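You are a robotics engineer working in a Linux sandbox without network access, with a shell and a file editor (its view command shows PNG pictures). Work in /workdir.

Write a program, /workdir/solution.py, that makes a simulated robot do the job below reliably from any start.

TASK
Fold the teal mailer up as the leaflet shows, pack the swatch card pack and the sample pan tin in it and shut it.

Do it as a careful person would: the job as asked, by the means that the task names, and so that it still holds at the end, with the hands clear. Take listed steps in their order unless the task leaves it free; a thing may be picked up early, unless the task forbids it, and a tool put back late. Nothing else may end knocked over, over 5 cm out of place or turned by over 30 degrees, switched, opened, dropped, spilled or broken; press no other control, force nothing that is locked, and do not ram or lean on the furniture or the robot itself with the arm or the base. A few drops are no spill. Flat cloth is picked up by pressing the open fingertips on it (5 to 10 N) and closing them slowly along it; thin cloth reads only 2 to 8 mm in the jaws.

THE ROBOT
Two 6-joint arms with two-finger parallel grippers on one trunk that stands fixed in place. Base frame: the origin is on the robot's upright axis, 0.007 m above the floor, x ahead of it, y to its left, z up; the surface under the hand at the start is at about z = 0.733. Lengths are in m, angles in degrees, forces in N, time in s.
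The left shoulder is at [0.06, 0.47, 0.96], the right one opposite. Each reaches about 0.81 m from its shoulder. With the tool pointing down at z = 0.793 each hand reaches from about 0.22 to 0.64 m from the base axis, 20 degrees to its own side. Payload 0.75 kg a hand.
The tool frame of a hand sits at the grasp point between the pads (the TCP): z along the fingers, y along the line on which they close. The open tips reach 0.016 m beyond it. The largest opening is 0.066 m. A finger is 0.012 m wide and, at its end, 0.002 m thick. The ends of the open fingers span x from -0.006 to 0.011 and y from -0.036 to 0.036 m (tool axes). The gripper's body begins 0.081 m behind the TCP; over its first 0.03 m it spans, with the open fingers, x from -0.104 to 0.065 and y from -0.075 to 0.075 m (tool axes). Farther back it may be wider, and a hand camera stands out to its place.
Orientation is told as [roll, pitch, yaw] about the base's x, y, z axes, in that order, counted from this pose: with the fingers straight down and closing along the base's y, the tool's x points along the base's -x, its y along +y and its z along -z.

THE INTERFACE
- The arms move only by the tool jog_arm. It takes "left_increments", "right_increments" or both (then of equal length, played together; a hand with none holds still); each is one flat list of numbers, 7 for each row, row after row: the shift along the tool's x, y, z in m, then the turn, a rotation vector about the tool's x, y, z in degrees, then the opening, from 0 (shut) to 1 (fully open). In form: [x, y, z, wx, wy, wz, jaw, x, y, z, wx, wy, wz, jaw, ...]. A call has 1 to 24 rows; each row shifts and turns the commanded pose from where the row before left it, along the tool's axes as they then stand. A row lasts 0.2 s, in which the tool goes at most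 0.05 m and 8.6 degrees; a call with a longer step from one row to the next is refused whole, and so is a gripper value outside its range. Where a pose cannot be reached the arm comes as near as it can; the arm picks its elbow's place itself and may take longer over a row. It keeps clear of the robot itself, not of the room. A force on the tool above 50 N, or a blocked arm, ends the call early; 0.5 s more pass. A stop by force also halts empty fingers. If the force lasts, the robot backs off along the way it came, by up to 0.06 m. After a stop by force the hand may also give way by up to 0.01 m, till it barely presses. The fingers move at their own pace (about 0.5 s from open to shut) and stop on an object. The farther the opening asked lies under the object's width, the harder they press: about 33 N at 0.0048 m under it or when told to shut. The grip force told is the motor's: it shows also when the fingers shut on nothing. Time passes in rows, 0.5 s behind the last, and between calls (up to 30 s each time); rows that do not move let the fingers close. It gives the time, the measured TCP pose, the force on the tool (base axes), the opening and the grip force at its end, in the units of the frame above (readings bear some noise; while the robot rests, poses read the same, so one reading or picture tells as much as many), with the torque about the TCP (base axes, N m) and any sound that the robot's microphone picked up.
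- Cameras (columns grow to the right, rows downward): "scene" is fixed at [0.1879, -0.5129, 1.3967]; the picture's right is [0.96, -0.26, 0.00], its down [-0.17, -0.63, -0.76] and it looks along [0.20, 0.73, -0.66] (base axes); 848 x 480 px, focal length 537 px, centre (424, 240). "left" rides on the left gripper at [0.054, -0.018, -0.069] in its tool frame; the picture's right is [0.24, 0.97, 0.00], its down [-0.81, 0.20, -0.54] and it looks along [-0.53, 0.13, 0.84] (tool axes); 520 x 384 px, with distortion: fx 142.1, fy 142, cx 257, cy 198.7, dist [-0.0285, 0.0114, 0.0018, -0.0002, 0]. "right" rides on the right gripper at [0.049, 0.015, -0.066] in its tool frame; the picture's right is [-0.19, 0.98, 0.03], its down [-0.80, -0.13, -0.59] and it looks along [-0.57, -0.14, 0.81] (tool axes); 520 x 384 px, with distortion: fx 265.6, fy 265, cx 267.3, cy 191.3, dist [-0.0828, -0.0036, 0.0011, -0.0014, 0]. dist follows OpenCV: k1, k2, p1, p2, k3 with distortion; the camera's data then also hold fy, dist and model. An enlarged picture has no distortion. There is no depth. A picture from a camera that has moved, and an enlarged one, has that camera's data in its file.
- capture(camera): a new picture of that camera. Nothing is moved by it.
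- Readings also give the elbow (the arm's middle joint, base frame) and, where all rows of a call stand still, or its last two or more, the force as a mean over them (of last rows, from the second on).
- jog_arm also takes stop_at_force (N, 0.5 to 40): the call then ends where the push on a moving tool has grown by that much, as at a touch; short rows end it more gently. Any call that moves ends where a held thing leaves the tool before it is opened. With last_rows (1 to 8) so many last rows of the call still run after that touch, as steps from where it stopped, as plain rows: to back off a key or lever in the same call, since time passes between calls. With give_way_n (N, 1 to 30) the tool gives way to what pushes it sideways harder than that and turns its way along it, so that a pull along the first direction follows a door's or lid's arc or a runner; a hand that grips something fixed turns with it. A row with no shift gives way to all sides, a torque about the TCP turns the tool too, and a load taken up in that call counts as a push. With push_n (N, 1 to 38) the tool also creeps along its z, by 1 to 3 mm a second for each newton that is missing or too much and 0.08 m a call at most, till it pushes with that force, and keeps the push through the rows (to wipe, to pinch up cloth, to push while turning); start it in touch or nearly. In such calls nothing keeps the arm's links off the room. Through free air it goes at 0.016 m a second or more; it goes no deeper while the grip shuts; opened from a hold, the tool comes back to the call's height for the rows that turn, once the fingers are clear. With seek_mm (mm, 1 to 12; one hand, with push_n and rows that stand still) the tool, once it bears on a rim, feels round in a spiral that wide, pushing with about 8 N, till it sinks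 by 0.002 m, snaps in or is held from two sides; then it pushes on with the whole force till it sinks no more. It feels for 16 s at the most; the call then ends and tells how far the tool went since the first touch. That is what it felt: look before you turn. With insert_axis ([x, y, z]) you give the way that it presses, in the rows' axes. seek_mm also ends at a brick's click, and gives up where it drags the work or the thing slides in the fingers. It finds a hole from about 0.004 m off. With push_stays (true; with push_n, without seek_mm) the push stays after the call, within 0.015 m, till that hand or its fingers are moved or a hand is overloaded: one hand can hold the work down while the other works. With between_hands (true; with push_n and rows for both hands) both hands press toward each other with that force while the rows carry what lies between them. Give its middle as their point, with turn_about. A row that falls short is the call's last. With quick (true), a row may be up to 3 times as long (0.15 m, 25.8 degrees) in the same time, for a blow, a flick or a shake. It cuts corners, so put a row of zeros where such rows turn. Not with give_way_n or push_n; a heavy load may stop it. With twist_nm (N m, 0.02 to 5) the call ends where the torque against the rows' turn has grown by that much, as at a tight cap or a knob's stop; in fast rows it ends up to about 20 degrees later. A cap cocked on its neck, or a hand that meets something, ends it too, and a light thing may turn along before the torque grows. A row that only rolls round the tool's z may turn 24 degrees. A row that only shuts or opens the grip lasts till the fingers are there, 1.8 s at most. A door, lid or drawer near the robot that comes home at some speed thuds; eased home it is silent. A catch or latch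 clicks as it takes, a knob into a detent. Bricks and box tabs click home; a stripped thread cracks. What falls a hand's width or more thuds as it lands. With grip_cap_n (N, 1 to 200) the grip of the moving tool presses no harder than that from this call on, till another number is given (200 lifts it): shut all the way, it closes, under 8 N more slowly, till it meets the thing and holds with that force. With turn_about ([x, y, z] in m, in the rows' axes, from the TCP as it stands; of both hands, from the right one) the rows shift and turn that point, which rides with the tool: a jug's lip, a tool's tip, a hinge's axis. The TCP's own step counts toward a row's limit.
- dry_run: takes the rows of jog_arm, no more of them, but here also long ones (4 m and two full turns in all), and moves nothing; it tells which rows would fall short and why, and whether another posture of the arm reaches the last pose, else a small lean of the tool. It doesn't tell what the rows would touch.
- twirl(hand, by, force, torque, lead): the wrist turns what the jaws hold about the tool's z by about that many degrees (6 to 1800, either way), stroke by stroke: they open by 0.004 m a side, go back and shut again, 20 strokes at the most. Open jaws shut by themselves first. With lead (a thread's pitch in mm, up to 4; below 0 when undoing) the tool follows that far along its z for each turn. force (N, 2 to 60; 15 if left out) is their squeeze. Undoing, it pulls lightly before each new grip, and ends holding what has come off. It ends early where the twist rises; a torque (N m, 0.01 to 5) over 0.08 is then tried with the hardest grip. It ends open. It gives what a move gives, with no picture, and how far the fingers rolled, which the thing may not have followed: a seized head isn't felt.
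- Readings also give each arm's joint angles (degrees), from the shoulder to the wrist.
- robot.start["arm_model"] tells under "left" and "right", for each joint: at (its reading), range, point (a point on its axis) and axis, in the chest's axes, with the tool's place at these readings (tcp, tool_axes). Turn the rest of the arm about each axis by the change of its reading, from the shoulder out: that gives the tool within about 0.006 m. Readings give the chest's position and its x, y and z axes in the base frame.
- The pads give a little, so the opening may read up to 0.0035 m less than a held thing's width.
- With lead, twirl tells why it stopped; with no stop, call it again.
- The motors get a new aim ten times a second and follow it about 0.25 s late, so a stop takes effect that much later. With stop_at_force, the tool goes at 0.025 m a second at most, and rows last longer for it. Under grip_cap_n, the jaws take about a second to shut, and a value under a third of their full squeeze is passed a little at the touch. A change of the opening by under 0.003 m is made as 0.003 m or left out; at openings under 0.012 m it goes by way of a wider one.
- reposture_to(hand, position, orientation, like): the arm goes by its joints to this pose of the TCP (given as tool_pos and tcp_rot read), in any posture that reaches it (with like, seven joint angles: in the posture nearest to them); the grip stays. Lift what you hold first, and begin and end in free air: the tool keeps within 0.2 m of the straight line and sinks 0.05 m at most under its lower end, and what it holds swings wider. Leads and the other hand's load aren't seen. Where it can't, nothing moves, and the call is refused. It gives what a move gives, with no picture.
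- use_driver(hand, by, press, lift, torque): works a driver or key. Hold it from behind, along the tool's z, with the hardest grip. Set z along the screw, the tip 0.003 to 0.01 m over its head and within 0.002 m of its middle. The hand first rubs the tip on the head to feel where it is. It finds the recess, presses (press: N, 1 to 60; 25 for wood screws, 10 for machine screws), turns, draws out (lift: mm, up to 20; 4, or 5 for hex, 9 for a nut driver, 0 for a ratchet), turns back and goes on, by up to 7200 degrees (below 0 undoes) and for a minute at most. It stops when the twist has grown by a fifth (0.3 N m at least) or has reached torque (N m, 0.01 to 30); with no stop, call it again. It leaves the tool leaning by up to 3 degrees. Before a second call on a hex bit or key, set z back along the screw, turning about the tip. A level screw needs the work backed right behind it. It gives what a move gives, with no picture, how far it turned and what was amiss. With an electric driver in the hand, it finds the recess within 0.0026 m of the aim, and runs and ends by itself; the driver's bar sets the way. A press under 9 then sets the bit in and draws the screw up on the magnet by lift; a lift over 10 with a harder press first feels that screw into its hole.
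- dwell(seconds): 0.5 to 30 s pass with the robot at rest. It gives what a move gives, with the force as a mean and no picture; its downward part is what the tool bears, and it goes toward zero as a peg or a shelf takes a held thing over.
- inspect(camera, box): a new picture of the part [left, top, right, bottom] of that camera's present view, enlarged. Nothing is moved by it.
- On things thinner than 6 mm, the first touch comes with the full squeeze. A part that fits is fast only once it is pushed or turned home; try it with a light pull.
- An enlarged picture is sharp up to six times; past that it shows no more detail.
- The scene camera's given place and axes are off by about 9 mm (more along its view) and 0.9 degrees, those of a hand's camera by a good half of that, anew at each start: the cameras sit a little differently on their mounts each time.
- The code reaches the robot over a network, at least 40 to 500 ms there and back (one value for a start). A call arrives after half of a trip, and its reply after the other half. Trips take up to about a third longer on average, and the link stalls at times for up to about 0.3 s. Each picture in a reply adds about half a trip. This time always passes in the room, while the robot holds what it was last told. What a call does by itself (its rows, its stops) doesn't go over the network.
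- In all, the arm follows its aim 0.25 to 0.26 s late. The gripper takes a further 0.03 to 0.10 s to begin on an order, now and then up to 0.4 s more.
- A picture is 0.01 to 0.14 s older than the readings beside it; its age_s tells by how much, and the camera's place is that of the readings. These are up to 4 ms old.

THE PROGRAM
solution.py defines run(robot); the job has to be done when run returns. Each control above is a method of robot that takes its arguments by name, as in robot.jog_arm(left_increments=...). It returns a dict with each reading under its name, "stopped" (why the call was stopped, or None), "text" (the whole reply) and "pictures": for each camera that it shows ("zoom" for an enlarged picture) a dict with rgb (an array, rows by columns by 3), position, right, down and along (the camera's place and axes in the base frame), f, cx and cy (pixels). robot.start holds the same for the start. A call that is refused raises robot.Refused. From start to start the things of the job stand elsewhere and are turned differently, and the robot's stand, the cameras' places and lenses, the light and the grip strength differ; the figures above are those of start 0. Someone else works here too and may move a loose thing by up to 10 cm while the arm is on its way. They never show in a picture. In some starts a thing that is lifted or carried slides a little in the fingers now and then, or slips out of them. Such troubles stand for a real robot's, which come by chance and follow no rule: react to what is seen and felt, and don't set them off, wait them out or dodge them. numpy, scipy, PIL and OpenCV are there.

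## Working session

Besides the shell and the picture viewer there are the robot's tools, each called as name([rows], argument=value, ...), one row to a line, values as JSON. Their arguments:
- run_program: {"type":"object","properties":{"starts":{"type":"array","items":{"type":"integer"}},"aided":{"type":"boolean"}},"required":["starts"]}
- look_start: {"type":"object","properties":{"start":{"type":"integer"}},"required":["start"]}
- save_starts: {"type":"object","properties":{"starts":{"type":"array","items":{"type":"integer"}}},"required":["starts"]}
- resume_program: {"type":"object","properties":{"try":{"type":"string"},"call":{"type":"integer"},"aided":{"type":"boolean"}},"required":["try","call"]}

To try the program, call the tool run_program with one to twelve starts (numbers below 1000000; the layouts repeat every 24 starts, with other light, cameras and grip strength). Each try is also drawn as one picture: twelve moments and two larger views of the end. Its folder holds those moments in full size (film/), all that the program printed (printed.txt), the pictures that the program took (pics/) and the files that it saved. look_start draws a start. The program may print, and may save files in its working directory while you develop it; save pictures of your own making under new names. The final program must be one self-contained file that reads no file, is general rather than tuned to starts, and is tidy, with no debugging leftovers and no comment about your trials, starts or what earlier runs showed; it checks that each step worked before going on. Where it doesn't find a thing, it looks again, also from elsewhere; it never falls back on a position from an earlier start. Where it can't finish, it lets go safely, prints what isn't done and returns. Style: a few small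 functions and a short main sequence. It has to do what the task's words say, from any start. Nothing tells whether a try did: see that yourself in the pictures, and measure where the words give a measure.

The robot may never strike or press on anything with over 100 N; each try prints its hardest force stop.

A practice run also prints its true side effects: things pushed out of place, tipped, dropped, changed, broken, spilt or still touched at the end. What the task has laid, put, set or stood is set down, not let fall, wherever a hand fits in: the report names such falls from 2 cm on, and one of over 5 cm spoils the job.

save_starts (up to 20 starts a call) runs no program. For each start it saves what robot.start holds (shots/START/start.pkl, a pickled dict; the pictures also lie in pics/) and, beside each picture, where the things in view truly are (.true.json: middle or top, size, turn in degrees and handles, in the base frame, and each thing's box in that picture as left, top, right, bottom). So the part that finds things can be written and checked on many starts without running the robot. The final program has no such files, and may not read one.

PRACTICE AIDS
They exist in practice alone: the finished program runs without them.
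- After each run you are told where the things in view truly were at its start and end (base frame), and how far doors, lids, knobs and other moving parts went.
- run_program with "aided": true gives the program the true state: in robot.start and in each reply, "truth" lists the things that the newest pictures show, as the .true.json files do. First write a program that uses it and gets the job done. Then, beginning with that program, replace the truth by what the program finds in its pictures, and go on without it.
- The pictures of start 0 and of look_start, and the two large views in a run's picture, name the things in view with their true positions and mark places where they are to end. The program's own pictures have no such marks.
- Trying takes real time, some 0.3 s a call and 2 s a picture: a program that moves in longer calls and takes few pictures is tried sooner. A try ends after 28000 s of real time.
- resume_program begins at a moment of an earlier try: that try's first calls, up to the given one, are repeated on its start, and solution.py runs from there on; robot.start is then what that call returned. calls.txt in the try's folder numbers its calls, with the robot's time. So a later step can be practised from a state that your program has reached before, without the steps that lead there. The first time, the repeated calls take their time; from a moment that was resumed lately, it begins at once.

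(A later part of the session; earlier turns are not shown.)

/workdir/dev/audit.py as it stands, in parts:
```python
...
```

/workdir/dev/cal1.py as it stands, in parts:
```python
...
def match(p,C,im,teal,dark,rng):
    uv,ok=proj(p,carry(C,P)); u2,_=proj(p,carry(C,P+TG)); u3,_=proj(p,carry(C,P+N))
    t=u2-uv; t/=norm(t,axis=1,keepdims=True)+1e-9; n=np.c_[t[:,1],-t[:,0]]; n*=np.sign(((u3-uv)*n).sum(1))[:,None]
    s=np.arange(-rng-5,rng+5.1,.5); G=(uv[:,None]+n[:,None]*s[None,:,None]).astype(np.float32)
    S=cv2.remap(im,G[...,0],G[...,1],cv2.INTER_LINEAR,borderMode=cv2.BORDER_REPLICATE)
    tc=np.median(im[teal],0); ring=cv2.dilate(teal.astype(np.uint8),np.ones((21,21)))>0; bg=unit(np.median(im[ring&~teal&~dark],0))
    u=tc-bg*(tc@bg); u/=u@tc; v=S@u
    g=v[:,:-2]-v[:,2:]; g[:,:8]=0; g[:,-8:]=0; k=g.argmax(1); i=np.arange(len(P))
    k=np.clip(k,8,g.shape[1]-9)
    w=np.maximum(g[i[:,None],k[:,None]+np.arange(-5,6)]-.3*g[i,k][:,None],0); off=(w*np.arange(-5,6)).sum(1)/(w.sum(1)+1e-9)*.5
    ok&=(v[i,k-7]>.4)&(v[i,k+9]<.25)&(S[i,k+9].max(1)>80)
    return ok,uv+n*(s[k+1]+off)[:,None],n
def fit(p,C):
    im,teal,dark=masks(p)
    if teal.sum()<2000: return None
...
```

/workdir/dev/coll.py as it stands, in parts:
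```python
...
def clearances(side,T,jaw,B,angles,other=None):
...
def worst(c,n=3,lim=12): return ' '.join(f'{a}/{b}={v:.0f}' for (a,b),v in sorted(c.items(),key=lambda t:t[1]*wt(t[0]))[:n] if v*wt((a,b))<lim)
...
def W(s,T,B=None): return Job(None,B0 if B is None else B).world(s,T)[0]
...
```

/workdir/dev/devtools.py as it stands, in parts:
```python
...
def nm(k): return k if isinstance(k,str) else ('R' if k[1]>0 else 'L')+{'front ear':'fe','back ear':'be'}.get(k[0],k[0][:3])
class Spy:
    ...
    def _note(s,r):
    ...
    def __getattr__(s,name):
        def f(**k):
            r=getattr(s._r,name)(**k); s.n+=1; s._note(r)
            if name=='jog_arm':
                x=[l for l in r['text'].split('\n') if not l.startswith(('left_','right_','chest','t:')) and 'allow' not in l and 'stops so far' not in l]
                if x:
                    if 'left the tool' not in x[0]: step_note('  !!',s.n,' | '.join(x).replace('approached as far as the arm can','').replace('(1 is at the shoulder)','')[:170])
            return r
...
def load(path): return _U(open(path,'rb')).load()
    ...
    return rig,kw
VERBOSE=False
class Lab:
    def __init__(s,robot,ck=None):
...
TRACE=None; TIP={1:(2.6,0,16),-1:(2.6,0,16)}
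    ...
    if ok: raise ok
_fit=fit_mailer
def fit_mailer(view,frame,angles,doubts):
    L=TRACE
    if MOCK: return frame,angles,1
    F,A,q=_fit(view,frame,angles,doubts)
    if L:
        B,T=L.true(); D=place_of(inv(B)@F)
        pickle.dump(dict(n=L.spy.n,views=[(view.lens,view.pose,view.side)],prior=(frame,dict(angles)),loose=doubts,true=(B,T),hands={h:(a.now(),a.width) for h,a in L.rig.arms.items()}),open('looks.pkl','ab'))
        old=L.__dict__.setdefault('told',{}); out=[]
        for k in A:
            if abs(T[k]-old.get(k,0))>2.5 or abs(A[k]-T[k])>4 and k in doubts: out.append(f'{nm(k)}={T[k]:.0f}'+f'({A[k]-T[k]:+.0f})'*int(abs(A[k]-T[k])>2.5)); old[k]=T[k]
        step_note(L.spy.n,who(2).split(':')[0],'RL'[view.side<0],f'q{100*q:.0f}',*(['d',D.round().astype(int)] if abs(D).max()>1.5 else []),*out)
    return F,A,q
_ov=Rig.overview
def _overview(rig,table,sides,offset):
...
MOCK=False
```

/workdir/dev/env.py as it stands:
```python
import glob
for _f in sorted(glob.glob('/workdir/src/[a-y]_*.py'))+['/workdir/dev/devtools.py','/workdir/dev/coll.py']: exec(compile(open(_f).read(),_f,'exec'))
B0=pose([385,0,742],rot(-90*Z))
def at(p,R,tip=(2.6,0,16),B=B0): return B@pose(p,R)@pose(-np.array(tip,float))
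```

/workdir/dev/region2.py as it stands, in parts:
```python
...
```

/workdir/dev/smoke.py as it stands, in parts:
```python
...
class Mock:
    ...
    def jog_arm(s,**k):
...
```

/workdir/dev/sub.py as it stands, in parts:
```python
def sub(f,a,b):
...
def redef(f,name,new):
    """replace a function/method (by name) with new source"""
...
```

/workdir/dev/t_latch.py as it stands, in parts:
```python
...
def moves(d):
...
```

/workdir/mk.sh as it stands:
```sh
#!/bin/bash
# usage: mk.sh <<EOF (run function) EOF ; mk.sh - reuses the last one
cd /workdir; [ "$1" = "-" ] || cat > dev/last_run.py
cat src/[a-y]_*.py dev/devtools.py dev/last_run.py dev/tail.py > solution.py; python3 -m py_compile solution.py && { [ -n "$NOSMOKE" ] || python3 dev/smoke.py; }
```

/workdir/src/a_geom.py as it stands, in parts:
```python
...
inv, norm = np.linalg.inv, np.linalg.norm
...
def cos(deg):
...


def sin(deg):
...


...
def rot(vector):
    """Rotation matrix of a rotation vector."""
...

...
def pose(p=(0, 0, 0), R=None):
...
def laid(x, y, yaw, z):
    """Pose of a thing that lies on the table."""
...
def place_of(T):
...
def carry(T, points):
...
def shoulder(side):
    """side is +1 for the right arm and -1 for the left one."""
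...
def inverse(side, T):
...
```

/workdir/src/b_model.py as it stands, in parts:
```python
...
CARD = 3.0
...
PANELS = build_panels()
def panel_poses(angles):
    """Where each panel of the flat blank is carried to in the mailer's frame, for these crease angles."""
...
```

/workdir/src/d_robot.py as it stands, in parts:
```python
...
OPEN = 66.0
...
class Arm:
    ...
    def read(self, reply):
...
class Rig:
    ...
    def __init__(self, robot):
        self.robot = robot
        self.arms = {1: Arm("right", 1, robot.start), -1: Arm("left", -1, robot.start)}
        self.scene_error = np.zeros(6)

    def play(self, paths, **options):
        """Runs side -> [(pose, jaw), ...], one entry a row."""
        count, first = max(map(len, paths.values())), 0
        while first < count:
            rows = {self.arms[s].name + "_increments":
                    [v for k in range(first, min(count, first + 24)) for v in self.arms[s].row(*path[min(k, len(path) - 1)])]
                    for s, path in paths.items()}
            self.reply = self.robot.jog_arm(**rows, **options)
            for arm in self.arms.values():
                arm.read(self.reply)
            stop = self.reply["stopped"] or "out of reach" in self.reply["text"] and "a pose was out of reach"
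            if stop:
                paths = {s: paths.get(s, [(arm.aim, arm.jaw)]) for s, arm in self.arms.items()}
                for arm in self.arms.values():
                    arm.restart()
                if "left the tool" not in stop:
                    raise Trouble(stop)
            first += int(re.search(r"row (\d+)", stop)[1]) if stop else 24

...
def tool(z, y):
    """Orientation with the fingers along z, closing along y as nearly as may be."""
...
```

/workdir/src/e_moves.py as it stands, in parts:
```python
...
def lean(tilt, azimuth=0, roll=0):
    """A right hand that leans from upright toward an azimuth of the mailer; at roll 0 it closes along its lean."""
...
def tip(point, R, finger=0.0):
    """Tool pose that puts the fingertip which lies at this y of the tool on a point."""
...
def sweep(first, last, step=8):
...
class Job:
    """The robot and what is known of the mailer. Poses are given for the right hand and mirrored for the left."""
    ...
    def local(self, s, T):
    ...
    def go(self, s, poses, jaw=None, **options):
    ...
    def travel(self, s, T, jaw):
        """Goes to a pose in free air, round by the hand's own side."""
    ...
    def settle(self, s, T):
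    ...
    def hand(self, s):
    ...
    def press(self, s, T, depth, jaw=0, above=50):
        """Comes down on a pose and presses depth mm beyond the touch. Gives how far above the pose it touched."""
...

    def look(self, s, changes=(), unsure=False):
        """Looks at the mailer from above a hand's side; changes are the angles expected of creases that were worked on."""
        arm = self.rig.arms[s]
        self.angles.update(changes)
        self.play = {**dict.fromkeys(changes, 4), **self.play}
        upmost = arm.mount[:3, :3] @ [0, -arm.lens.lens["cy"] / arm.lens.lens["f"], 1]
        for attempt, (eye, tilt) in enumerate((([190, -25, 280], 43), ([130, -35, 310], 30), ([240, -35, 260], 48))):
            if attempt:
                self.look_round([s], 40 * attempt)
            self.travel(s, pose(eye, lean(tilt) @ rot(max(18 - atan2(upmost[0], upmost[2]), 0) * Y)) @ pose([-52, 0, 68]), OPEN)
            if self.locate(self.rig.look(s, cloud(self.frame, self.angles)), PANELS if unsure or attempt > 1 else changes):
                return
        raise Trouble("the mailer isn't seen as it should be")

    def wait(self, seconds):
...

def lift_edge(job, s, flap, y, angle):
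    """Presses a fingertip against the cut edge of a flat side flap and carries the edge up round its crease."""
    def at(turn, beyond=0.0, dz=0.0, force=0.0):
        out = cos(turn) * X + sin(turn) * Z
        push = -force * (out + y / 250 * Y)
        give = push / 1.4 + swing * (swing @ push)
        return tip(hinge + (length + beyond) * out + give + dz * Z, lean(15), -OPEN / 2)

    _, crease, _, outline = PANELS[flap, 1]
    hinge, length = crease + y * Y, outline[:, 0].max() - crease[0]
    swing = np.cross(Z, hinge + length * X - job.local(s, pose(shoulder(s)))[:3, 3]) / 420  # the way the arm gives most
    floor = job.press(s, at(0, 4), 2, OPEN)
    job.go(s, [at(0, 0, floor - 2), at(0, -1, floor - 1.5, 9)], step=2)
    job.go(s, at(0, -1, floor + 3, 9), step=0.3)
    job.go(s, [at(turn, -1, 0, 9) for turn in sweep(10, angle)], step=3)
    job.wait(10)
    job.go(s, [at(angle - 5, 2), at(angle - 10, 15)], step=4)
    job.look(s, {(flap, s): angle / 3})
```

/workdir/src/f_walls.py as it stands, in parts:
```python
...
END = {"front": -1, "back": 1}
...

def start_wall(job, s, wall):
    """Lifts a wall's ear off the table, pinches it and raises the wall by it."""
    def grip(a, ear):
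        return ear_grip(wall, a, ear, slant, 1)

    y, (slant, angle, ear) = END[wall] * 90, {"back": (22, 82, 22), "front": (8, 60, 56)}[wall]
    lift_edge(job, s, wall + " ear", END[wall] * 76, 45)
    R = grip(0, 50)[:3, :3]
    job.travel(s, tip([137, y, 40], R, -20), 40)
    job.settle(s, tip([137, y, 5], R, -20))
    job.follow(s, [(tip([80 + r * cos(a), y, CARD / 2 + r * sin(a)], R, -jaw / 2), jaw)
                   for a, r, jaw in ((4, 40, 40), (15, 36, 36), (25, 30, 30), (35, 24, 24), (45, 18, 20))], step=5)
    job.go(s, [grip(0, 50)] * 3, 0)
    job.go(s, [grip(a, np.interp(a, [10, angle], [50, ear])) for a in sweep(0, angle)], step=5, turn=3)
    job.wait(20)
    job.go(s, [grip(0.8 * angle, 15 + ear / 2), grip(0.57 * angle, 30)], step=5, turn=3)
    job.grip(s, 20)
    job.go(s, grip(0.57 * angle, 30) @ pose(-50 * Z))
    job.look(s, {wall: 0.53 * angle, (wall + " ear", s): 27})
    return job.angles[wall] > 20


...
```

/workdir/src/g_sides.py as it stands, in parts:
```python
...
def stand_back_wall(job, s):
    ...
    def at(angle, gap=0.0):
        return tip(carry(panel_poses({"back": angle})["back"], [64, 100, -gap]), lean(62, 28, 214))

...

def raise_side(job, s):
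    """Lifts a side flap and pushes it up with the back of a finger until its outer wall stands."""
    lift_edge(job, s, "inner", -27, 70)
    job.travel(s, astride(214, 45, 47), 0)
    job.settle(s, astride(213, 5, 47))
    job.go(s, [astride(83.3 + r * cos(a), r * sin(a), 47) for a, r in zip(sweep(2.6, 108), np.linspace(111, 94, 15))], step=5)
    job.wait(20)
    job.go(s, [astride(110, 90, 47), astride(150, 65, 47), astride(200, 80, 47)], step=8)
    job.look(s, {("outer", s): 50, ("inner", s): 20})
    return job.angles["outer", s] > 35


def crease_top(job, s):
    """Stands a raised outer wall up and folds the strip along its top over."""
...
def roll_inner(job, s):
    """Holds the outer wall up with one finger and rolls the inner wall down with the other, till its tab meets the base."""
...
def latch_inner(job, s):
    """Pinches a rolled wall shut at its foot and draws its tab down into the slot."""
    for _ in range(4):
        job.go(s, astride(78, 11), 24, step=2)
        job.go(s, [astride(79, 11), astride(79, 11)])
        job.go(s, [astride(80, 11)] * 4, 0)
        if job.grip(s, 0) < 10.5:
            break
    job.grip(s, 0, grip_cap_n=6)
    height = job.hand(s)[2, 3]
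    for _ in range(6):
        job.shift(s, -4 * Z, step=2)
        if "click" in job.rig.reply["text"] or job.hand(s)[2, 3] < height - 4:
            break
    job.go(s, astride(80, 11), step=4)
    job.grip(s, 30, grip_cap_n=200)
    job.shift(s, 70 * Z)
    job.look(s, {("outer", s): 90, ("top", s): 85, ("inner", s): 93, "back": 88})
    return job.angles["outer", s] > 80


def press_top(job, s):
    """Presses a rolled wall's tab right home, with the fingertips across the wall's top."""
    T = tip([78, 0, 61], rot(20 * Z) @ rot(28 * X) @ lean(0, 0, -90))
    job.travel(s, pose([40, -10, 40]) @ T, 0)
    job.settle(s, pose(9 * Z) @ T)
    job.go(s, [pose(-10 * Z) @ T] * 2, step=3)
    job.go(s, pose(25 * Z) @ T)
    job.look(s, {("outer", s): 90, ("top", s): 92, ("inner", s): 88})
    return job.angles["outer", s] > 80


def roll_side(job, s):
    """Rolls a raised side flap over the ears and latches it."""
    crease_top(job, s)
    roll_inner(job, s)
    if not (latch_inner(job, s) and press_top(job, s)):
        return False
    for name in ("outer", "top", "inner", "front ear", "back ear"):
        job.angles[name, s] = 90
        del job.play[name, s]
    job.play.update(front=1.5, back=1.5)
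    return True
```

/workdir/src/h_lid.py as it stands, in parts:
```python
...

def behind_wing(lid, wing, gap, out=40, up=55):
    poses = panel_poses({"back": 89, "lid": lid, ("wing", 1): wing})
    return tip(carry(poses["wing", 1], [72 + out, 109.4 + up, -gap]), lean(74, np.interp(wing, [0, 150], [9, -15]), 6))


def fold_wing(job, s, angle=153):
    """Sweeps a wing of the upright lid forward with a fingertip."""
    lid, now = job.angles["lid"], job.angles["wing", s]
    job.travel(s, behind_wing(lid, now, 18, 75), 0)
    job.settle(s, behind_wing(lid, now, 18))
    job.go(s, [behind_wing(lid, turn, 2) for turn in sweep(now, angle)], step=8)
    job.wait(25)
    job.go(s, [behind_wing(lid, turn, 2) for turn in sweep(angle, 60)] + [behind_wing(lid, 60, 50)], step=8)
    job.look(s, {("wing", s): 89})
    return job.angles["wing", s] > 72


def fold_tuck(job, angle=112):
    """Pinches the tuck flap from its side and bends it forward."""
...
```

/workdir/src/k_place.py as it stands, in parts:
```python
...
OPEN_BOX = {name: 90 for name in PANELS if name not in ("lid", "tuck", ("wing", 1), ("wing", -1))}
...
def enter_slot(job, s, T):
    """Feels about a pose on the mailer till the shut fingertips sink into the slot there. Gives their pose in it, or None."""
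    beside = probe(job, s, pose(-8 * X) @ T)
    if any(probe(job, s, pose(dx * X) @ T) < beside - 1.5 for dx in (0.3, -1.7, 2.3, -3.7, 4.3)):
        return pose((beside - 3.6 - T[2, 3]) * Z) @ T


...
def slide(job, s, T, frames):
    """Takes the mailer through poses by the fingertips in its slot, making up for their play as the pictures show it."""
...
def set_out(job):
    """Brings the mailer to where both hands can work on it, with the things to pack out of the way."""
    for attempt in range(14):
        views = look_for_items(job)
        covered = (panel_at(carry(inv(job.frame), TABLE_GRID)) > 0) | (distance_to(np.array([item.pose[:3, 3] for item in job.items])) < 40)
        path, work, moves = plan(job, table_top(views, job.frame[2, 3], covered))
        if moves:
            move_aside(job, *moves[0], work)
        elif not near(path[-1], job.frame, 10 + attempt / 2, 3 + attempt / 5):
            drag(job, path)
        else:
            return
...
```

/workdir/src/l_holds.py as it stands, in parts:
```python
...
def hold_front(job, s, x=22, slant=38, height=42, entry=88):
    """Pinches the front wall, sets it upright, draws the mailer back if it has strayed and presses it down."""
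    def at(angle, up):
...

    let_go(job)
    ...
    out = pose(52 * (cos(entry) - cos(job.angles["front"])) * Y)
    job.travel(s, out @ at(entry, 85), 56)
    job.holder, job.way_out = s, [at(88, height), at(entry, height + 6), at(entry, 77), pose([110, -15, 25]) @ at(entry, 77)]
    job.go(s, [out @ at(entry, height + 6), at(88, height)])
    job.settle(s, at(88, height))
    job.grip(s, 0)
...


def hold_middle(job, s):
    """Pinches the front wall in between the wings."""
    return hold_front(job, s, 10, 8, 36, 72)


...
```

```bash
cd /workdir && cat > /tmp/a.py <<'E'
exec(open('/workdir/dev/env.py').read())
B=laid(396,10,-87,735); A={('front ear',1):85,('back ear',1):85,'front':88}
def st(v):
    at=lambda a,gap:tip(carry(panel_poses({'back':a})['back'],[v[3],v[4],-gap]),lean(*v[:3]))
    return [(1,W(1,T,B),0,B,{**A,'back':a},None) for T,a in((at(70,22)@pose(-75*Z),66),(at(70,22),66),(at(70,0),70),(at(92,0),92),(at(70,22),85))]
for v in([62,18,200,68,100],[62,15,190,70,98],[64,12,185,70,98],[62,10,180,70,96],[60,15,185,70,94],[62,5,180,70,96],[64,18,190,70,98]):
    print(v,' | '.join(worst(clearances(*s),2,16) for s in st(v)))
E
python3 /tmp/a.py; for s in 0 3 12; do grep -A5 "stand_back_wall\]" runs/070_start$s/log.txt | grep -v "^#" | head -5 | cut -c1-120| sed -n 2,4p; done;  grep -h -A7 "\[fold_wing\]" runs/070_start{0,3,20}/log.txt runs/065_start{13,18,2,15}/log.txt | grep -E "win=1[0-9][0-9]" | cut -c1-120
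```

```text
[62, 18, 200, 68, 100] joint/q1=9 | f-/Rwin=-2 rail/Rwin=0 | f-/Rwin=-12 cam/Rwin=2 | f-/Rwin=-5 rail/Rwin=6 | joint/q1=4 rail/Rwin=7
[62, 15, 190, 70, 98]  | f-/Rwin=-2 rail/Rwin=1 | f-/Rwin=-11 rail/Rwin=2 | f-/Rwin=-5 rail/Rwin=5 | rail/Rwin=6 joint/q1=7
[64, 12, 185, 70, 98]  | f-/Rwin=-2 rail/Rwin=3 | f-/Rwin=-9 rail/Rwin=3 | f-/Rwin=-5 rail/Rwin=7 | rail/Rwin=6 rail/table=8
[62, 10, 180, 70, 96]  | f-/Rwin=-3 rail/Rwin=0 | f-/Rwin=-9 rail/Rwin=1 | f-/Rwin=-6 rail/Rwin=3 | rail/Rwin=8 rail/table=11
[60, 15, 185, 70, 94]  | f-/Rwin=-3 rail/Rwin=-3 | f-/Rwin=-10 rail/Rwin=-0 | f-/Rwin=-5 rail/Rwin=2 | rail/Rwin=6 joint/q1=7
[62, 5, 180, 70, 96]  | f-/Rwin=-4 rail/Rwin=1 | f-/Rwin=-9 rail/Rwin=5 | f-/Rwin=-6 rail/Rwin=2 | rail/Rwin=5 rail/table=11
[64, 18, 190, 70, 98] joint/q1=8 | f-/Rwin=1 rail/Rwin=3 | f-/Rwin=-9 rail/Rwin=1 | f-/Rwin=-3 rail/Rwin=8 | joint/q1=4 rail/table=7
464 R(64 90 39) e(0 -1 1) F(4 -8 4) w0 box(-1 -1 0 y-1 t0) 
465 R(64 90 39) e(-1 -1 1) F(5 -12 4) w0 box(-1 -1 0 y-1 t0) back=86
466 R(122 121 74) e(-1 0 -1) F(0 0 -4) w0 box(-1 -1 0 y-1 t0) 
369 R(64 90 39) e(1 0 0) F(3 -4 2) w0 box(0 0 0 y0 t0) 
370 R(64 90 39) e(-2 0 1) F(4 -13 4) w0 box(0 0 0 y0 t0) back=86
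371 R(122 121 74) e(-1 -1 3) F(1 -3 -4) w0 box(0 0 0 y0 t0) 
555 R(64 90 39) e(0 -2 -1) F(1 -1 3) w0 box(-1 -1 0 y0 t0) 
556 R(64 90 39) e(1 -1 0) F(4 -12 4) w0 box(-1 -1 0 y0 t0) back=84
557 R(122 121 74) e(0 -2 -2) F(-1 -2 -3) w0 box(-1 -1 0 y0 t0) 
734 R(38 33 115) e(2 0 -2) F(5 -6 3) w0 box(-1 1 0 y1 t0) Rwin=151 lid=-3
760 L(-38 31 114) e(-1 -2 -3) F(-6 -6 3) w0 box(-2 1 0 y0 t0) Lwin=150 lid=-3
665 R(38 31 114) e(1 -1 -1) F(6 -7 3) w0 box(1 3 1 y1 t1) Rwin=150 lid=-3
695 L(-38 32 115) e(2 -2 0) F(-5 -7 3) w0 box(0 1 0 y0 t0) Lwin=150 lid=-4
911 R(38 30 114) e(2 -3 -3) F(7 -6 4) w0 box(1 0 0 y0 t0) Linn=75 Rwin=147 back=89 front=88 lid=-1
722 R(38 30 114) e(0 -2 -1) F(5 -6 3) w0 box(1 1 0 y0 t0) Rwin=149 lid=-3
751 L(-38 32 115) e(-1 0 -1) F(-7 -5 3) w0 box(0 2 0 y-1 t0) Lwin=150 lid=-2
710 R(38 28 113) e(0 -2 0) F(7 -7 4) w0 box(2 1 0 y0 t0) Rwin=149 lid=-2
737 L(-38 32 115) e(0 -3 -2) F(-6 -6 4) w0 box(-1 2 0 y-1 t0) Lwin=150 lid=-3
698 R(38 28 113) e(2 0 -1) F(5 -5 4) w0 box(1 2 0 y0 t0) Rwin=149 lid=-2
724 L(-38 30 114) e(0 -2 -3) F(-5 -7 5) w0 box(-2 0 0 y0 t0) Lwin=149 lid=-3
658 R(38 31 114) e(1 0 -2) F(7 -7 4) w0 box(0 4 0 y1 t0) Rwin=150 lid=-2
685 L(-38 31 114) e(-1 0 -2) F(-5 -5 3) w0 box(0 3 0 y-1 t0) Lwin=150 lid=-2
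```

```bash
cd /workdir && cat > /tmp/a.py <<'E'
exec(open('/workdir/dev/env.py').read())
for d,lo,hi in(('070_start12',870,875),('070_start3',676,681)):
  f=open(f'/workdir/runs/{d}/moves.pkl','rb')
  while True:
    try: n,paths,hands,(B1,A1),(B2,A2)=pickle.load(f)
    except EOFError: break
    if lo<int(n.split()[0])<=hi:
        for h,p in paths.items():
            print(n,len(p),{nm(k):round(v) for k,v in A1.items() if k in('lid','tuck','back',('wing',1))},place_of(inv(B1)@B2))
            for k,(T,j) in enumerate(p):
                w=worst(clearances(h,T,j,B1,A1),3,12)
                if w and len(p)>9: print('  ',k,(inv(B1)@T)[:3,3].round(),w)
E
python3 /tmp/a.py
```

```text
874 hold_front:1435 58 {'back': 90, 'lid': 1, 'tuck': 63, 'Rwin': 84} [-11.   -1.8  -2. ]
   47 [123. -19. 108.] cam/tuck=11
   48 [109. -23. 107.] cam/tuck=8
   49 [ 96. -27. 105.] cam/tuck=7
   50 [ 82. -32. 104.] f+/Rwin=-5 cam/tuck=8 rail/tuck=12
   51 [ 69. -38. 102.] f+/Rwin=-1 rail/tuck=7 f+/tuck=2
   52 [ 55. -44. 101.] rail/tuck=7
   53 [ 41. -51. 100.] rail/tuck=8
   54 [ 27. -59.  98.] rail/tuck=8
875 hold_front:1437 7 {'back': 90, 'lid': 2, 'tuck': 63, 'Rwin': 85} [ 0. -0. -0.]
680 hold_front:1435 58 {'back': 90, 'lid': -1, 'tuck': 61, 'Rwin': 89} [-1.  0. -1.]
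   47 [122. -20. 108.] cam/tuck=10
   48 [108. -24. 106.] cam/tuck=5
   49 [ 95. -28. 105.] cam/tuck=9
   50 [ 81. -34. 104.] f+/Rwin=-2 rail/tuck=12
   51 [ 68. -39. 102.] rail/tuck=6
   52 [ 54. -45. 101.] rail/tuck=5
   53 [ 40. -52. 100.] rail/tuck=6
681 hold_front:1437 7 {'back': 90, 'lid': 0, 'tuck': 61, 'Rwin': 89} [0. 0. 0.]
```

```bash
cd /workdir && ./lx 070 6 492 503 110 | grep -v '^#' | cut -d' ' -f1-11,17-; ./lx 070 6 546 553 110 | grep -v '^#'| cut -d' ' -f1-11,17-; grep -A1 "stopped in" runs/065_start18/steps.txt | cut -c1-150; for d in runs/065_* runs/070_*; do awk '/\[latch_inner\]/{p=1;n++;o=""} p&&n<3&&/\(80 0 (7|3|-[0-9]+)\)/{match($0,/e\([^)]*\)/); split(substr($0,RSTART,RLENGTH-1),a," "); o=o" "a[3]} p&&/ 81\)/{p=0; if(n<3) printf "%s:%s |", substr(FILENAME,6,12),o}' $d/log.txt; done | sed 's/_start/-/g; s/\/l*//g'
```

```text
492 R(79 0 17) e(1 9 7) F(2 2 17) w8 Rinn=113 Rout=90 Rtop=67
493 [latch_inner] R(78 0 11) e(-3 4 4) F(6 -2 5) t0) Rinn=106 Rout=89 Rtop=60 front=87
494 R(79 0 11) e(-3 2 1) F(-8 5 1) w24 
495 R(80 0 11) e(1 3 0) F(-3 5 0) w8 Rinn=116 Rtop=64
496 R(80 0 11) e(1 3 0) F(-7 6 0) w8 Rout=90
497 R(80 0 11) e(1 3 0) F(-5 5 0) w9 
498 R(80 0 7) e(1 3 4) F(9 -5 12) w9 
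499 R(80 0 3) e(0 4 8) F(17 -12 18) w9 Rbe=90
500 R(80 0 -1) e(0 6 8) F(14 -8 16) w9 
501 R(80 0 11) e(2 3 -4) F(-6 7 -2) w9 
502 R(80 0 11) e(-1 2 0) F(-7 5 -6) w30 Rinn=108 Rtop=58
503 R(80 0 81) e(-2 1 3) F(1 1 -4) w30 Rbe=83 Rfe=87 Rinn=69 Rout=52 Rtop=37
546 R(80 0 11) e(-2 4 5) F(-8 5 0) w8 Rinn=120 Rtop=60
547 R(80 0 11) e(-2 4 5) F(-9 5 0) w8 
548 R(80 0 11) e(-2 4 5) F(-6 4 0) w9 
549 R(80 0 7) e(-2 4 9) F(5 -3 15) w9 
550 R(80 0 3) e(-2 4 13) F(16 -10 23) w9 
551 R(80 0 -1) e(-3 5 17) F(16 -12 27) w9 
552 R(80 0 -5) e(-3 6 20) F(24 -18 33) w9 
553 R(77 6 15) e(0 0 0) F(1 -1 6) w9 
 !! 87 stops so far: 1, the hardest at 54 N | stopped in row 8 (left hand): the force on the tool passed its limit at 54 N (the readings are from afte
87 free_hands stopped in row 8 (left hand): the force on the tool passed i @drag:1385 slide:1366
 !! 88 stops so far: 1, the hardest at 54 N
065-13: 8 7 |065-13: |065-15: 9 13 11 |065-15: |065-16: 8 6 |065-18: 9 12 9 |065-18: |065-2: 6 9 11 |065-2: |065-9: 5 8 |065-9: |070-0: 8 7 |070-0: |070-1: 7 9 11 |070-1: 6 8 11 12 |070-12: 2 4 8 12 15 |070-12: |070-17: 6 8 8 |070-20: 8 8 8 |070-20: |070-3: 6 5 |070-3: |070-5: 5 9 13 17 16 |070-5: 8 12 16 20 16 |070-6: 4 8 8 |
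```

```bash
cd /workdir
cat > /tmp/e.py <<'E'
exec(open('dev/sub.py').read())
redef('e','lift_edge','''
def catch_edge(job, s, hinge, length):
    """Presses a fingertip against the cut edge of a flat side flap and starts it off the table.

    Gives the hand's pose as a function of the flap's angle."""
    def at(turn, beyond=0.0, force=0.0, tilt=15):
        out = cos(turn) * X + sin(turn) * Z
        push = -force * (out + hinge[1] / 250 * Y)
        give = push / 1.4 + swing * (swing @ push)
        return tip(hinge + (length + beyond) * out + give, lean(tilt), -OPEN / 2)

    swing = np.cross(Z, hinge + length * X - job.local(s, pose(shoulder(s)))[:3, 3]) / 420  # the way the arm gives most
    floor = job.press(s, at(0, 4), 2, OPEN)
    job.go(s, [pose((floor - 2) * Z) @ at(0), pose((floor - 1.5) * Z) @ at(0, -1, 9)], step=2)
    job.go(s, pose((floor + 3) * Z) @ at(0, -1, 9), step=0.3)
    return at
''')
sub('f','''def start_wall(job, s, wall):''','''def lift_ear(job, s, wall):
    """Bends a flat ear up by its edge, so that a finger fits under it."""
    at = catch_edge(job, s, np.array([80, END[wall] * 76, CARD / 2]), 47)
    job.go(s, [at(turn, -1, 9) for turn in sweep(10, 45)], step=3)
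    job.wait(10)
    job.go(s, [at(40, 2), at(35, 15)], step=4)
    job.look(s, {(wall + " ear", s): 20})


def start_wall(job, s, wall):''')
sub('f','''    lift_edge(job, s, wall + " ear", END[wall] * 76, 45)\n''','''    lift_ear(job, s, wall)\n''')
sub('f','"back": (22, 82, 22)','"back": (15, 79, 28)')
sub('g','[64, 100, -gap]), lean(62, 28, 214))','[70, 98, -gap]), lean(64, 16, 190))')
redef('g','raise_side','''
def raise_side(job, s):
    """Lifts a side flap by its edge, slips the finger under it and pushes it up until its outer wall stands."""
    at = catch_edge(job, s, np.array([83.3, -27, CARD / 2]), 119.7)
    job.go(s, [at(turn, np.interp(turn, [10, 30, 60], [-1, -12, -25]), np.interp(turn, [4, 10, 30], [9, 6.5, 0]),
                  np.interp(turn, [4, 24], [15, 47])) for turn in sweep(4, 108, 4)], step=4, turn=2.5)
    job.wait(20)
    job.go(s, [at(turn, beyond, 0, 47) for turn, beyond in ((90, -25), (70, -25), (43, -25), (38, 35))], step=8)
    job.look(s, {("outer", s): 50, ("inner", s): 20}, {("outer", s): 5, ("inner", s): 10})
    return job.angles["outer", s] > 35
''')
sub('g','''    job.look(s, {("outer", s): 90, ("top", s): 85, ("inner", s): 93, "back": 88})
    return job.angles["outer", s] > 80
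''','')
redef('g','press_top','''
def is_rolled(job, s):
    job.look(s, {("outer", s): 90, ("top", s): 86, ("inner", s): 93, "back": 88}, {("outer", s): 52, ("top", s): 50, ("inner", s): 62})
    return job.angles["outer", s] > 80


def press_top(job, s):
    """Presses a rolled wall's tab right home, with the fingertips across the wall's top."""
    T = tip([78, 0, 61], rot(20 * Z) @ rot(28 * X) @ lean(0, 0, -90))
    job.travel(s, pose([40, -10, 40]) @ T, 0)
    job.settle(s, pose(9 * Z) @ T)
    job.go(s, [pose(-10 * Z) @ T] * 2, step=3)
    job.go(s, pose(25 * Z) @ T)
''')
redef('g','roll_side','''
def roll_side(job, s):
    """Rolls a raised side flap over the ears, till its tab is heard and seen to be home."""
    job.rig.clicked = False
    crease_top(job, s)
    roll_inner(job, s)
    latch_inner(job, s)
    for presses in range(4):
        if not is_rolled(job, s):
            return False
        if presses and job.rig.clicked or presses == 3:
            break
        press_top(job, s)
    for name in ("outer", "top", "inner", "front ear", "back ear"):
        job.angles[name, s] = 90
        del job.play[name, s]
    job.play.update(front=1.5, back=1.5)
    return True
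''')
sub('g','''if "click" in job.rig.reply["text"] or job.hand(s)[2, 3] < height - 4:''','''if job.rig.clicked or job.hand(s)[2, 3] < min(height - 4, 9):''')
sub('d','''        self.scene_error = np.zeros(6)

''','''        self.scene_error = np.zeros(6)
        self.clicked = False

''')
sub('d','''            self.reply = self.robot.jog_arm(**rows, **options)
            for arm in self.arms.values():
                arm.read(self.reply)
''','''            self.reply = self.robot.jog_arm(**rows, **options)
            self.clicked |= "click" in self.reply["text"]
            for arm in self.arms.values():
                arm.read(self.reply)
''')
redef('e','locate','''
    def locate(self, view, outcomes=({},), unsure=False):
        """Takes the mailer's place and angles from a picture, and tells whether they fit it.

        Each of the outcomes tells how the creases that were worked on may stand now."""
        def fit(changes):
            doubts = {**self.play, **{name: 5 * self.play.get(name, 4) for name in (PANELS if unsure else changes)}}
            return fit_mailer(view, self.frame, {**self.angles, **changes}, {name: by for name, by in doubts.items() if by})

        self.play = {**{name: 4 for changes in outcomes for name in changes}, **self.play}
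        frame, angles, share = max(map(fit, outcomes), key=lambda result: result[2])
        if share > 0.72:
            self.frame, self.angles = frame, angles
        return share > 0.72
''')
sub('e','''    def look(self, s, changes=(), unsure=False):
        """Looks at the mailer from above a hand's side; changes are the angles expected of creases that were worked on."""
        arm = self.rig.arms[s]
        self.angles.update(changes)
        self.play = {**dict.fromkeys(changes, 4), **self.play}
''','''    def look(self, s, *outcomes, unsure=False):
        """Locates the mailer from above a hand's side."""
        arm, outcomes = self.rig.arms[s], outcomes or [{}]
        self.angles.update(outcomes[0])
''')
sub('e','PANELS if unsure or attempt > 1 else changes)','outcomes, unsure or attempt > 1)')
redef('h','behind_wing','''
def behind_wing(lid, wing, gap, out=38):
    poses = panel_poses({"back": 89, "lid": lid, ("wing", 1): wing})
    return tip(carry(poses["wing", 1], [72 + out, 162, -gap]), lean(74, np.interp(wing, [0, 40], [9, -15]), 6))
''')
redef('h','fold_wing','''
def fold_wing(job, s, angle=153):
    """Sweeps a wing of the upright lid forward with a fingertip, in an arc made wider for the lid's give."""
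    lid, now = job.angles["lid"], job.angles["wing", s]
    job.travel(s, behind_wing(lid, now, 18, 75), 0)
    job.settle(s, behind_wing(lid, now, 18))
    job.go(s, [pose(-np.interp(turn, [now, now + 15, now + 16, 135], [0, 14, 14, 0]) * cos(now) * Y) @ behind_wing(lid, turn, 2)
               for turn in sweep(now, angle)], step=8)
    job.wait(25)
    job.go(s, [behind_wing(lid, turn, 2) for turn in sweep(angle, 60)] + [behind_wing(lid, 60, 50)], step=8)
    job.look(s, {("wing", s): 89}, {("wing", s): 25})
    return job.angles["wing", s] > 72
''')
sub('h','[now, now + 15, now + 16, 135], [0, 14, 14, 0]','[now, now + 15, 125], [0, 14, 0]')
sub('l','''    job.travel(s, out @ at(entry, 85), 56)
    job.holder, job.way_out = s, [at(88, height), at(entry, height + 6), at(entry, 77), pose([110, -15, 25]) @ at(entry, 77)]
    job.go(s, [out @ at(entry, height + 6), at(88, height)])
''','''    way = [at(entry, height + 6)] + [pose(offset) @ at(entry, 77) for offset in ([0, 0, 0], [45, -18, 12], [115, -20, 25])]
    job.travel(s, way[-1], 56)
    job.go(s, [way[2], out @ way[1]])
    job.holder, job.way_out = s, [at(88, height), *way]
    job.go(s, [out @ way[0], at(88, height)])
''')
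sub('k','(0.3, -1.7, 2.3, -3.7, 4.3)','(0.3, -1.2, 1.8, 0.3, -2.7, 3.3, -4.2, 4.8)')
sub('k','10 + attempt / 2, 3 + attempt / 5','8 + attempt / 2, 2.5 + attempt / 5')
sub('dev/devtools.py',"            r=getattr(s._r,name)(**k); s.n+=1; s._note(r)\n","            if s.n==BUDGET and not MOCK: s.n+=1; raise RuntimeError('budget')\n            r=getattr(s._r,name)(**k); s.n+=1; s._note(r)\n")
sub('dev/devtools.py',"VERBOSE=False\n","VERBOSE=False; BUDGET=1150\n")
sub('dev/devtools.py',"""_fit=fit_mailer
def fit_mailer(view,frame,angles,doubts):
    L=TRACE
    if MOCK: return frame,angles,1
    F,A,q=_fit(view,frame,angles,doubts)
    if L:
""","""_fit=fit_mailer; FITS=[]
def fit_mailer(view,frame,angles,doubts):
    if MOCK: return frame,angles,1
    r=_fit(view,frame,angles,doubts)
    if TRACE: FITS.append((*r,frame,dict(angles),doubts))
    return r
_loc=Job.locate
def _locate(job,view,*a,**k):
    L=TRACE; FITS.clear(); ok=_loc(job,view,*a,**k)
    if FITS:
        F,A,q,frame,angles,doubts=max(FITS,key=lambda r:r[2])
""")
sub('dev/devtools.py',"f'q{100*q:.0f}',","'q'+'/'.join(f'{100*r[2]:.0f}' for r in FITS),")
sub('dev/devtools.py',"    return F,A,q\n","    return ok\nJob.locate=_locate\n")
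E
python3 /tmp/e.py && cat dev/last_run.py && ./mk.sh - | tail -3 && python3 dev/audit.py s | cut -c1-130 | grep -v "latch_inner\|overbend" ; python3 dev/region2.py /tmp/smoke
```

```text
def run(robot):
    L=Lab(robot); L.stages(); _fh(L.job)
    raise Trouble("the mailer couldn't be brought within reach of both hands")
Trouble: the mailer couldn't be brought within reach of both hands

51 slide:1404 R f+/base=-6 f-/Rout=-6 f-/base=-5
79 slide:1404 L f+/table=-9 f-/table=-9 f-/base=-6
110 slide:1404 L f+/table=-15 f-/table=-15 f-/base=-7
138 slide:1404 L f+/table=-21 f-/table=-21 f-/base=-9
141 drag:1423 L f+/base=-5 f-/base=-5 f+/table=-4
166 slide:1404 L f+/table=-27 f-/table=-27 f-/base=-9
194 slide:1404 L f+/table=-33 f-/table=-33 f+/base=-11
222 slide:1404 L f+/table=-39 f-/table=-39 f+/base=-12
250 slide:1404 L f+/table=-45 f-/table=-45 f-/base=-12
278 slide:1404 L f+/table=-51 f-/table=-51 f-/Lout=-12
281 drag:1423 L f+/table=-34 f-/table=-34 f+/base=-9
306 slide:1404 L f+/table=-57 f-/table=-57 f-/Lout=-12
309 drag:1423 L f+/table=-40 f-/table=-40 f+/base=-10
334 slide:1404 L f+/table=-63 f-/table=-63 f+/base=-11
362 slide:1404 L f+/table=-69 f-/table=-69 f+/base=-11
390 slide:1404 L f+/table=-75 f-/table=-75 f+/base=-10
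396 free_hands:1517 L f+/table=-15 f-/table=-15 f+/base=-8
438 slide:1404 L f+/table=-81 f-/table=-81 f+/base=-10
467 slide:1404 L f+/table=-87 f-/table=-87 f+/base=-11
496 slide:1404 L f+/table=-93 f-/table=-93 f+/base=-11
525 slide:1404 L f+/table=-99 f-/table=-99 f+/base=-10
554 slide:1404 L f+/table=-105 f-/table=-105 f+/base=-10
583 slide:1404 L f+/table=-111 f-/table=-111 f+/base=-11
589 look_for_items:1297 L f-/Lout=-6 f+/base=-5 f+/table=-4
612 slide:1404 L f+/table=-117 f-/table=-117 cam/table=-48
615 drag:1423 L f+/table=-100 f-/table=-100 f+/base=-11
618 look_for_items:1297 L f+/table=-9 f-/table=-9 f+/base=-7
641 slide:1404 L f+/table=-123 f-/table=-123 cam/table=-54
647 look_for_items:1297 L f+/table=-14 f-/table=-14 f-/Lout=-7
670 slide:1404 L f+/table=-129 f-/table=-129 cam/table=-60
676 look_for_items:1297 L f+/table=-19 f-/table=-19 f+/base=-9
699 slide:1404 L f+/table=-135 f-/table=-135 cam/table=-66
705 look_for_items:1297 L f+/table=-24 f-/table=-24 f-/Lout=-9
728 slide:1404 L f+/table=-141 f-/table=-141 cam/table=-72
734 look_for_items:1297 L f+/table=-30 f-/table=-30 f-/Lout=-10
757 slide:1404 L f+/table=-147 f-/table=-147 cam/table=-78
763 look_for_items:1297 L f+/table=-35 f-/table=-35 f-/Lout=-11
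786 slide:1404 L f+/table=-153 f-/table=-153 cam/table=-84
792 look_for_items:1297 L f+/table=-40 f-/table=-40 f-/Lout=-12
815 slide:1404 L f+/table=-159 f-/table=-159 cam/table=-90
821 free_hands:1517 L f+/table=-99 f-/table=-99 cam/table=-30
822 free_hands:1517 L f+/table=-71 f-/table=-71 f+/base=-9
864 slide:1404 L f+/table=-165 f-/table=-165 cam/table=-96
871 look_for_items:1297 L f+/table=-79 f-/table=-79 f-/Lout=-10
895 slide:1409 L f+/table=-171 f-/table=-171 cam/table=-102
899 look_for_items:1297 L f+/table=-85 f-/table=-85 f+/base=-11
923 slide:1409 L f+/table=-177 f-/table=-177 cam/table=-108
927 look_for_items:1297 L f+/table=-91 f-/table=-91 f-/Lout=-11
951 slide:1409 L f+/table=-183 f-/table=-183 cam/table=-114
955 look_for_items:1297 L f+/table=-96 f-/table=-96 f-/Ltop=-12
979 slide:1409 L f+/table=-189 f-/table=-189 cam/table=-120
983 look_for_items:1297 L f+/table=-102 f-/table=-102 f-/Ltop=-12
1007 slide:1409 L f+/table=-195 f-/table=-195 cam/table=-126
1011 look_for_items:1297 L f+/table=-108 f-/table=-108 f-/Ltop=-12
1036 slide:1409 L f+/table=-201 f-/table=-201 cam/table=-132
1040 look_for_items:1297 L f+/table=-113 f-/table=-113 f-/Lout=-11
1065 slide:1409 L f+/table=-207 f-/table=-207 cam/table=-138
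1069 look_for_items:1297 L f+/table=-119 f-/table=-119 cam/table=-50
1094 slide:1409 L f+/table=-213 f-/table=-213 cam/table=-144
1098 look_for_items:1297 L f+/table=-125 f-/table=-125 cam/table=-56
1123 slide:1409 L f+/table=-219 f-/table=-219 cam/table=-150
1127 look_for_items:1297 L f+/table=-130 f-/table=-130 cam/table=-61
1152 slide:1409 L f+/table=-225 f-/table=-225 cam/table=-156
1156 look_for_items:1297 L f+/table=-136 f-/table=-136 cam/table=-67
1181 slide:1409 L f+/table=-231 f-/table=-231 cam/table=-162
1185 look_for_items:1297 L f+/table=-141 f-/table=-141 cam/table=-72
1210 slide:1409 L f+/table=-237 f-/table=-237 cam/table=-168
1214 look_for_items:1297 L f+/table=-147 f-/table=-147 cam/table=-78
1239 slide:1409 L f+/table=-243 f-/table=-243 cam/table=-174
1243 free_hands:1517 L f+/table=-183 f-/table=-183 cam/table=-114
1246 free_hands:1517 L f+/table=-59 f-/table=-59 f-/Lout=-11
1288 slide:1409 L f+/table=-249 f-/table=-249 cam/table=-180
1292 look_for_items:1297 L f+/table=-158 f-/table=-158 cam/table=-89
1317 slide:1409 L f+/table=-255 f-/table=-255 cam/table=-186
1321 look_for_items:1297 L f+/table=-164 f-/table=-164 cam/table=-95
1346 slide:1409 L f+/table=-261 f-/table=-261 cam/table=-192
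1350 look_for_items:1297 L f+/table=-170 f-/table=-170 cam/table=-101
1375 slide:1409 L f+/table=-267 f-/table=-267 cam/table=-198
1379 look_for_items:1297 L f+/table=-175 f-/table=-175 cam/table=-106
1405 slide:1409 L f+/table=-273 f-/table=-273 cam/table=-204
1409 look_for_items:1297 L f+/table=-181 f-/table=-181 cam/table=-112
1435 slide:1409 L f+/table=-279 f-/table=-279 cam/table=-210
1439 look_for_items:1297 L f+/table=-187 f-/table=-187 cam/table=-118
1465 slide:1409 L f+/table=-285 f-/table=-285 cam/table=-216
1469 look_for_items:1297 L f+/table=-192 f-/table=-192 cam/table=-123
1495 slide:1409 L f+/table=-291 f-/table=-291 cam/table=-222
1499 look_for_items:1297 L f+/table=-198 f-/table=-198 cam/table=-129
1525 slide:1409 L f+/table=-297 f-/table=-297 cam/table=-228
1529 look_for_items:1297 L f+/table=-204 f-/table=-204 cam/table=-135
1555 slide:1409 L f+/table=-303 f-/table=-303 cam/table=-234
1559 look_for_items:1297 L f+/table=-209 f-/table=-209 cam/table=-140
1585 slide:1409 L f+/table=-309 f-/table=-309 cam/table=-240
1589 look_for_items:1297 L f+/table=-215 f-/table=-215 cam/table=-146
1615 slide:1409 L f+/table=-315 f-/table=-315 cam/table=-246
1619 look_for_items:1297 L f+/table=-221 f-/table=-221 cam/table=-152
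1645 slide:1409 L f+/table=-321 f-/table=-321 cam/table=-252
1649 look_for_items:1297 L f+/table=-227 f-/table=-227 cam/table=-158
1675 slide:1409 L f+/table=-327 f-/table=-327 cam/table=-258
[(385, 0, -90), (368, 0, -90), (404, 0, -90), (385, -25, -90), (385, 25, -90), (385, 0, -94), (385, 0, -86)]
```

```bash
cd /workdir && grep -n "seek\|search_mailer\|probe\|enter_slot" dev/smoke.py | cut -c1-260
```

```text
32:_pr=probe; NP=[0]
33:def probe(*a): _pr(*a); NP[0]-=3; return NP[0]
35:def search_mailer(*a): return TRACE.job.frame
```

```bash
cd /workdir && sed -i 's/^def probe(\*a): _pr(\*a); NP\[0\]-=3; return NP\[0\]/def probe(*a): _pr(*a); NP[0]=3-NP[0]; return NP[0]/; s/^def search_mailer(\*a): return TRACE.job.frame/&\ndef track_mailer(v,f,a): return f/' dev/smoke.py && ./mk.sh - | tail -3 && python3 dev/audit.py s | cut -c1-130 | grep -v "latch_inner\|overbend" | head -30 ; python3 dev/region2.py /tmp/smoke
```

```text
smoke ok 516
102 start_wall:982 L cam/Linn=6
155 start_wall:982 L d405/table=3
157 start_wall:984 L d405/table=5 d405/Linn=7
201 fold_ear:1023 L cam/Lfe=5 d405/Lwin=7
232 hold_front:1469 L f+/front=-4
259 stand_back_wall:1037 R rail/Rwin=6 rail/table=7
260 stand_back_wall:1038 R f-/Rwin=-11 rail/Rwin=2 cam/Rwin=6
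283 crease_top:1064 R f-/Rinn=-9 f+/Rinn=-8
284 crease_top:1065 R f-/Rinn=-9 cam/Rinn=-3 rail/Rinn=-1
286 crease_top:1067 R f-/Rinn=-9 f+/Rinn=-4 cam/Rinn=1
288 roll_inner:1079 R f-/Rinn=-7 f+/Rinn=-5 f-/Rtop=-4
290 roll_inner:1080 R f-/Rinn=-12 rail/Rinn=-8 d405/tuck=3
291 roll_inner:1081 R f-/Rfe=-5 rail/Rinn=-9
332 let_go:1503 L f+/front=-4
345 hold_front:1469 R f-/front=-4
366 crease_top:1064 L f+/Linn=-10 f-/Linn=-8
367 crease_top:1065 L f+/Linn=-7 cam/Linn=-3 rail/Linn=-1
369 crease_top:1067 L f+/Linn=-9 f-/Linn=-4 cam/Linn=1
371 roll_inner:1079 L f+/Linn=-9 f-/Linn=-5 f+/Ltop=-4
373 roll_inner:1080 L f+/Linn=-12 rail/Linn=-8 d405/tuck=-4
374 roll_inner:1081 L f+/Lfe=-5 rail/Linn=-9
528 fold_tuck:1169 R f+/tuck=-6
555 hold_front:1465 R joint/q5=3
575 let_go:1505 R joint/q5=3
586 hold_lid:1490 R f-/tuck=-12 f+/tuck=-6 cam/tuck=-3
587 hold_lid:1491 R f-/tuck=-12 rail/tuck=-3 cam/tuck=-2
595 tuck_in:1192 R f+/tuck=-7
596 tuck_in:1193 R f-/tuck=-9 f+/tuck=-9 f-/lid=-8
597 tuck_in:1197 R f-/tuck=-10 f-/lid=-9 d405/other=6
599 tuck_in:1199 R f-/lid=-11 cam/tuck=-5 cam/lid=-3
[(385, 0, -90), (368, 0, -90), (404, 0, -90), (385, -25, -90), (385, 25, -90), (385, 0, -94), (385, 0, -86)]
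let_go R [ 5  3  9  6  5  0 11]
overbend_wall L [14  7 17 12 17 17  4]
hold_front R [ 5  2  9  6  5 -1 12]
```

```bash
cd /workdir && cat > /tmp/a.py <<'E'
exec(open('/workdir/dev/env.py').read())
A={**OPEN_BOX,'lid':2,'tuck':63,('wing',1):85}; A['base']=0
for x,slant,height,entry in((10,8,36,72),(12,14,36,72),(14,18,36,72)):
    at=lambda angle,up:panel_poses({"front": angle})["front"] @ tip([x, -51.5 - up, CARD / 2], tool([-sin(slant), cos(slant), 0], Z))
    way = [at(88,height),at(entry, height + 6)] + [pose(offset) @ at(entry, 77) for offset in ([0, 0, 0], [45, -18, 12], [80,-19,18],[115, -20, 25])]
    print(slant)
    for T in way: print('  ',inverse(1,W(1,T))[3:].round(),worst({k:v for k,v in clearances(1,W(1,T),56 if T is not way[0] else 2,B0,A).items() if k[0]!='joint'},3,16))
E
python3 /tmp/a.py
```

```text
8
   [  3.  52. 146.] f+/front=-1 rail/tuck=7 f-/front=3
   [-20.  40. 168.] 
   [-19.  44. 167.] 
   [-20.  40. 169.] 
   [-21.  38. 168.] 
   [-21.  36. 167.] 
14
   [  9.  43. 141.] f+/front=-1 rail/tuck=8 rail/Rwin=11
   [-19.  31. 166.] 
   [-17.  35. 166.] 
   [-19.  31. 167.] 
   [-19.  29. 166.] 
   [-18.  27. 163.] 
18
   [ 14.  38. 135.] f+/front=-1 rail/Rwin=2 rail/tuck=8
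   [-17.  24. 164.] rail/Rwin=14
   [-16.  29. 164.] 
   [-17.  25. 165.] 
   [-16.  23. 162.] 
   [-14.  21. 158.] 
```

```bash
cd /workdir && python3 - <<'E'
exec(open('dev/sub.py').read())
sub('l','hold_front(job, s, 10, 8, 36, 72)','hold_front(job, s, 10, 8, 36, 76)')
sub('/tmp/a.py','((10,8,36,72),(12,14,36,72),(14,18,36,72))','((10,8,36,76),)')
E
python3 /tmp/a.py; ./mk.sh - | tail -3; python3 dev/audit.py s | grep "raise_side\|catch_edge\|fold_wing" | head
```

```text
8
   [  3.  52. 146.] f+/front=-1 rail/tuck=7 f-/front=3
   [-13.  43. 161.] 
   [-12.  47. 161.] 
   [-13.  43. 162.] 
   [-13.  40. 160.] 
   [-13.  38. 158.] 
smoke ok 516
```

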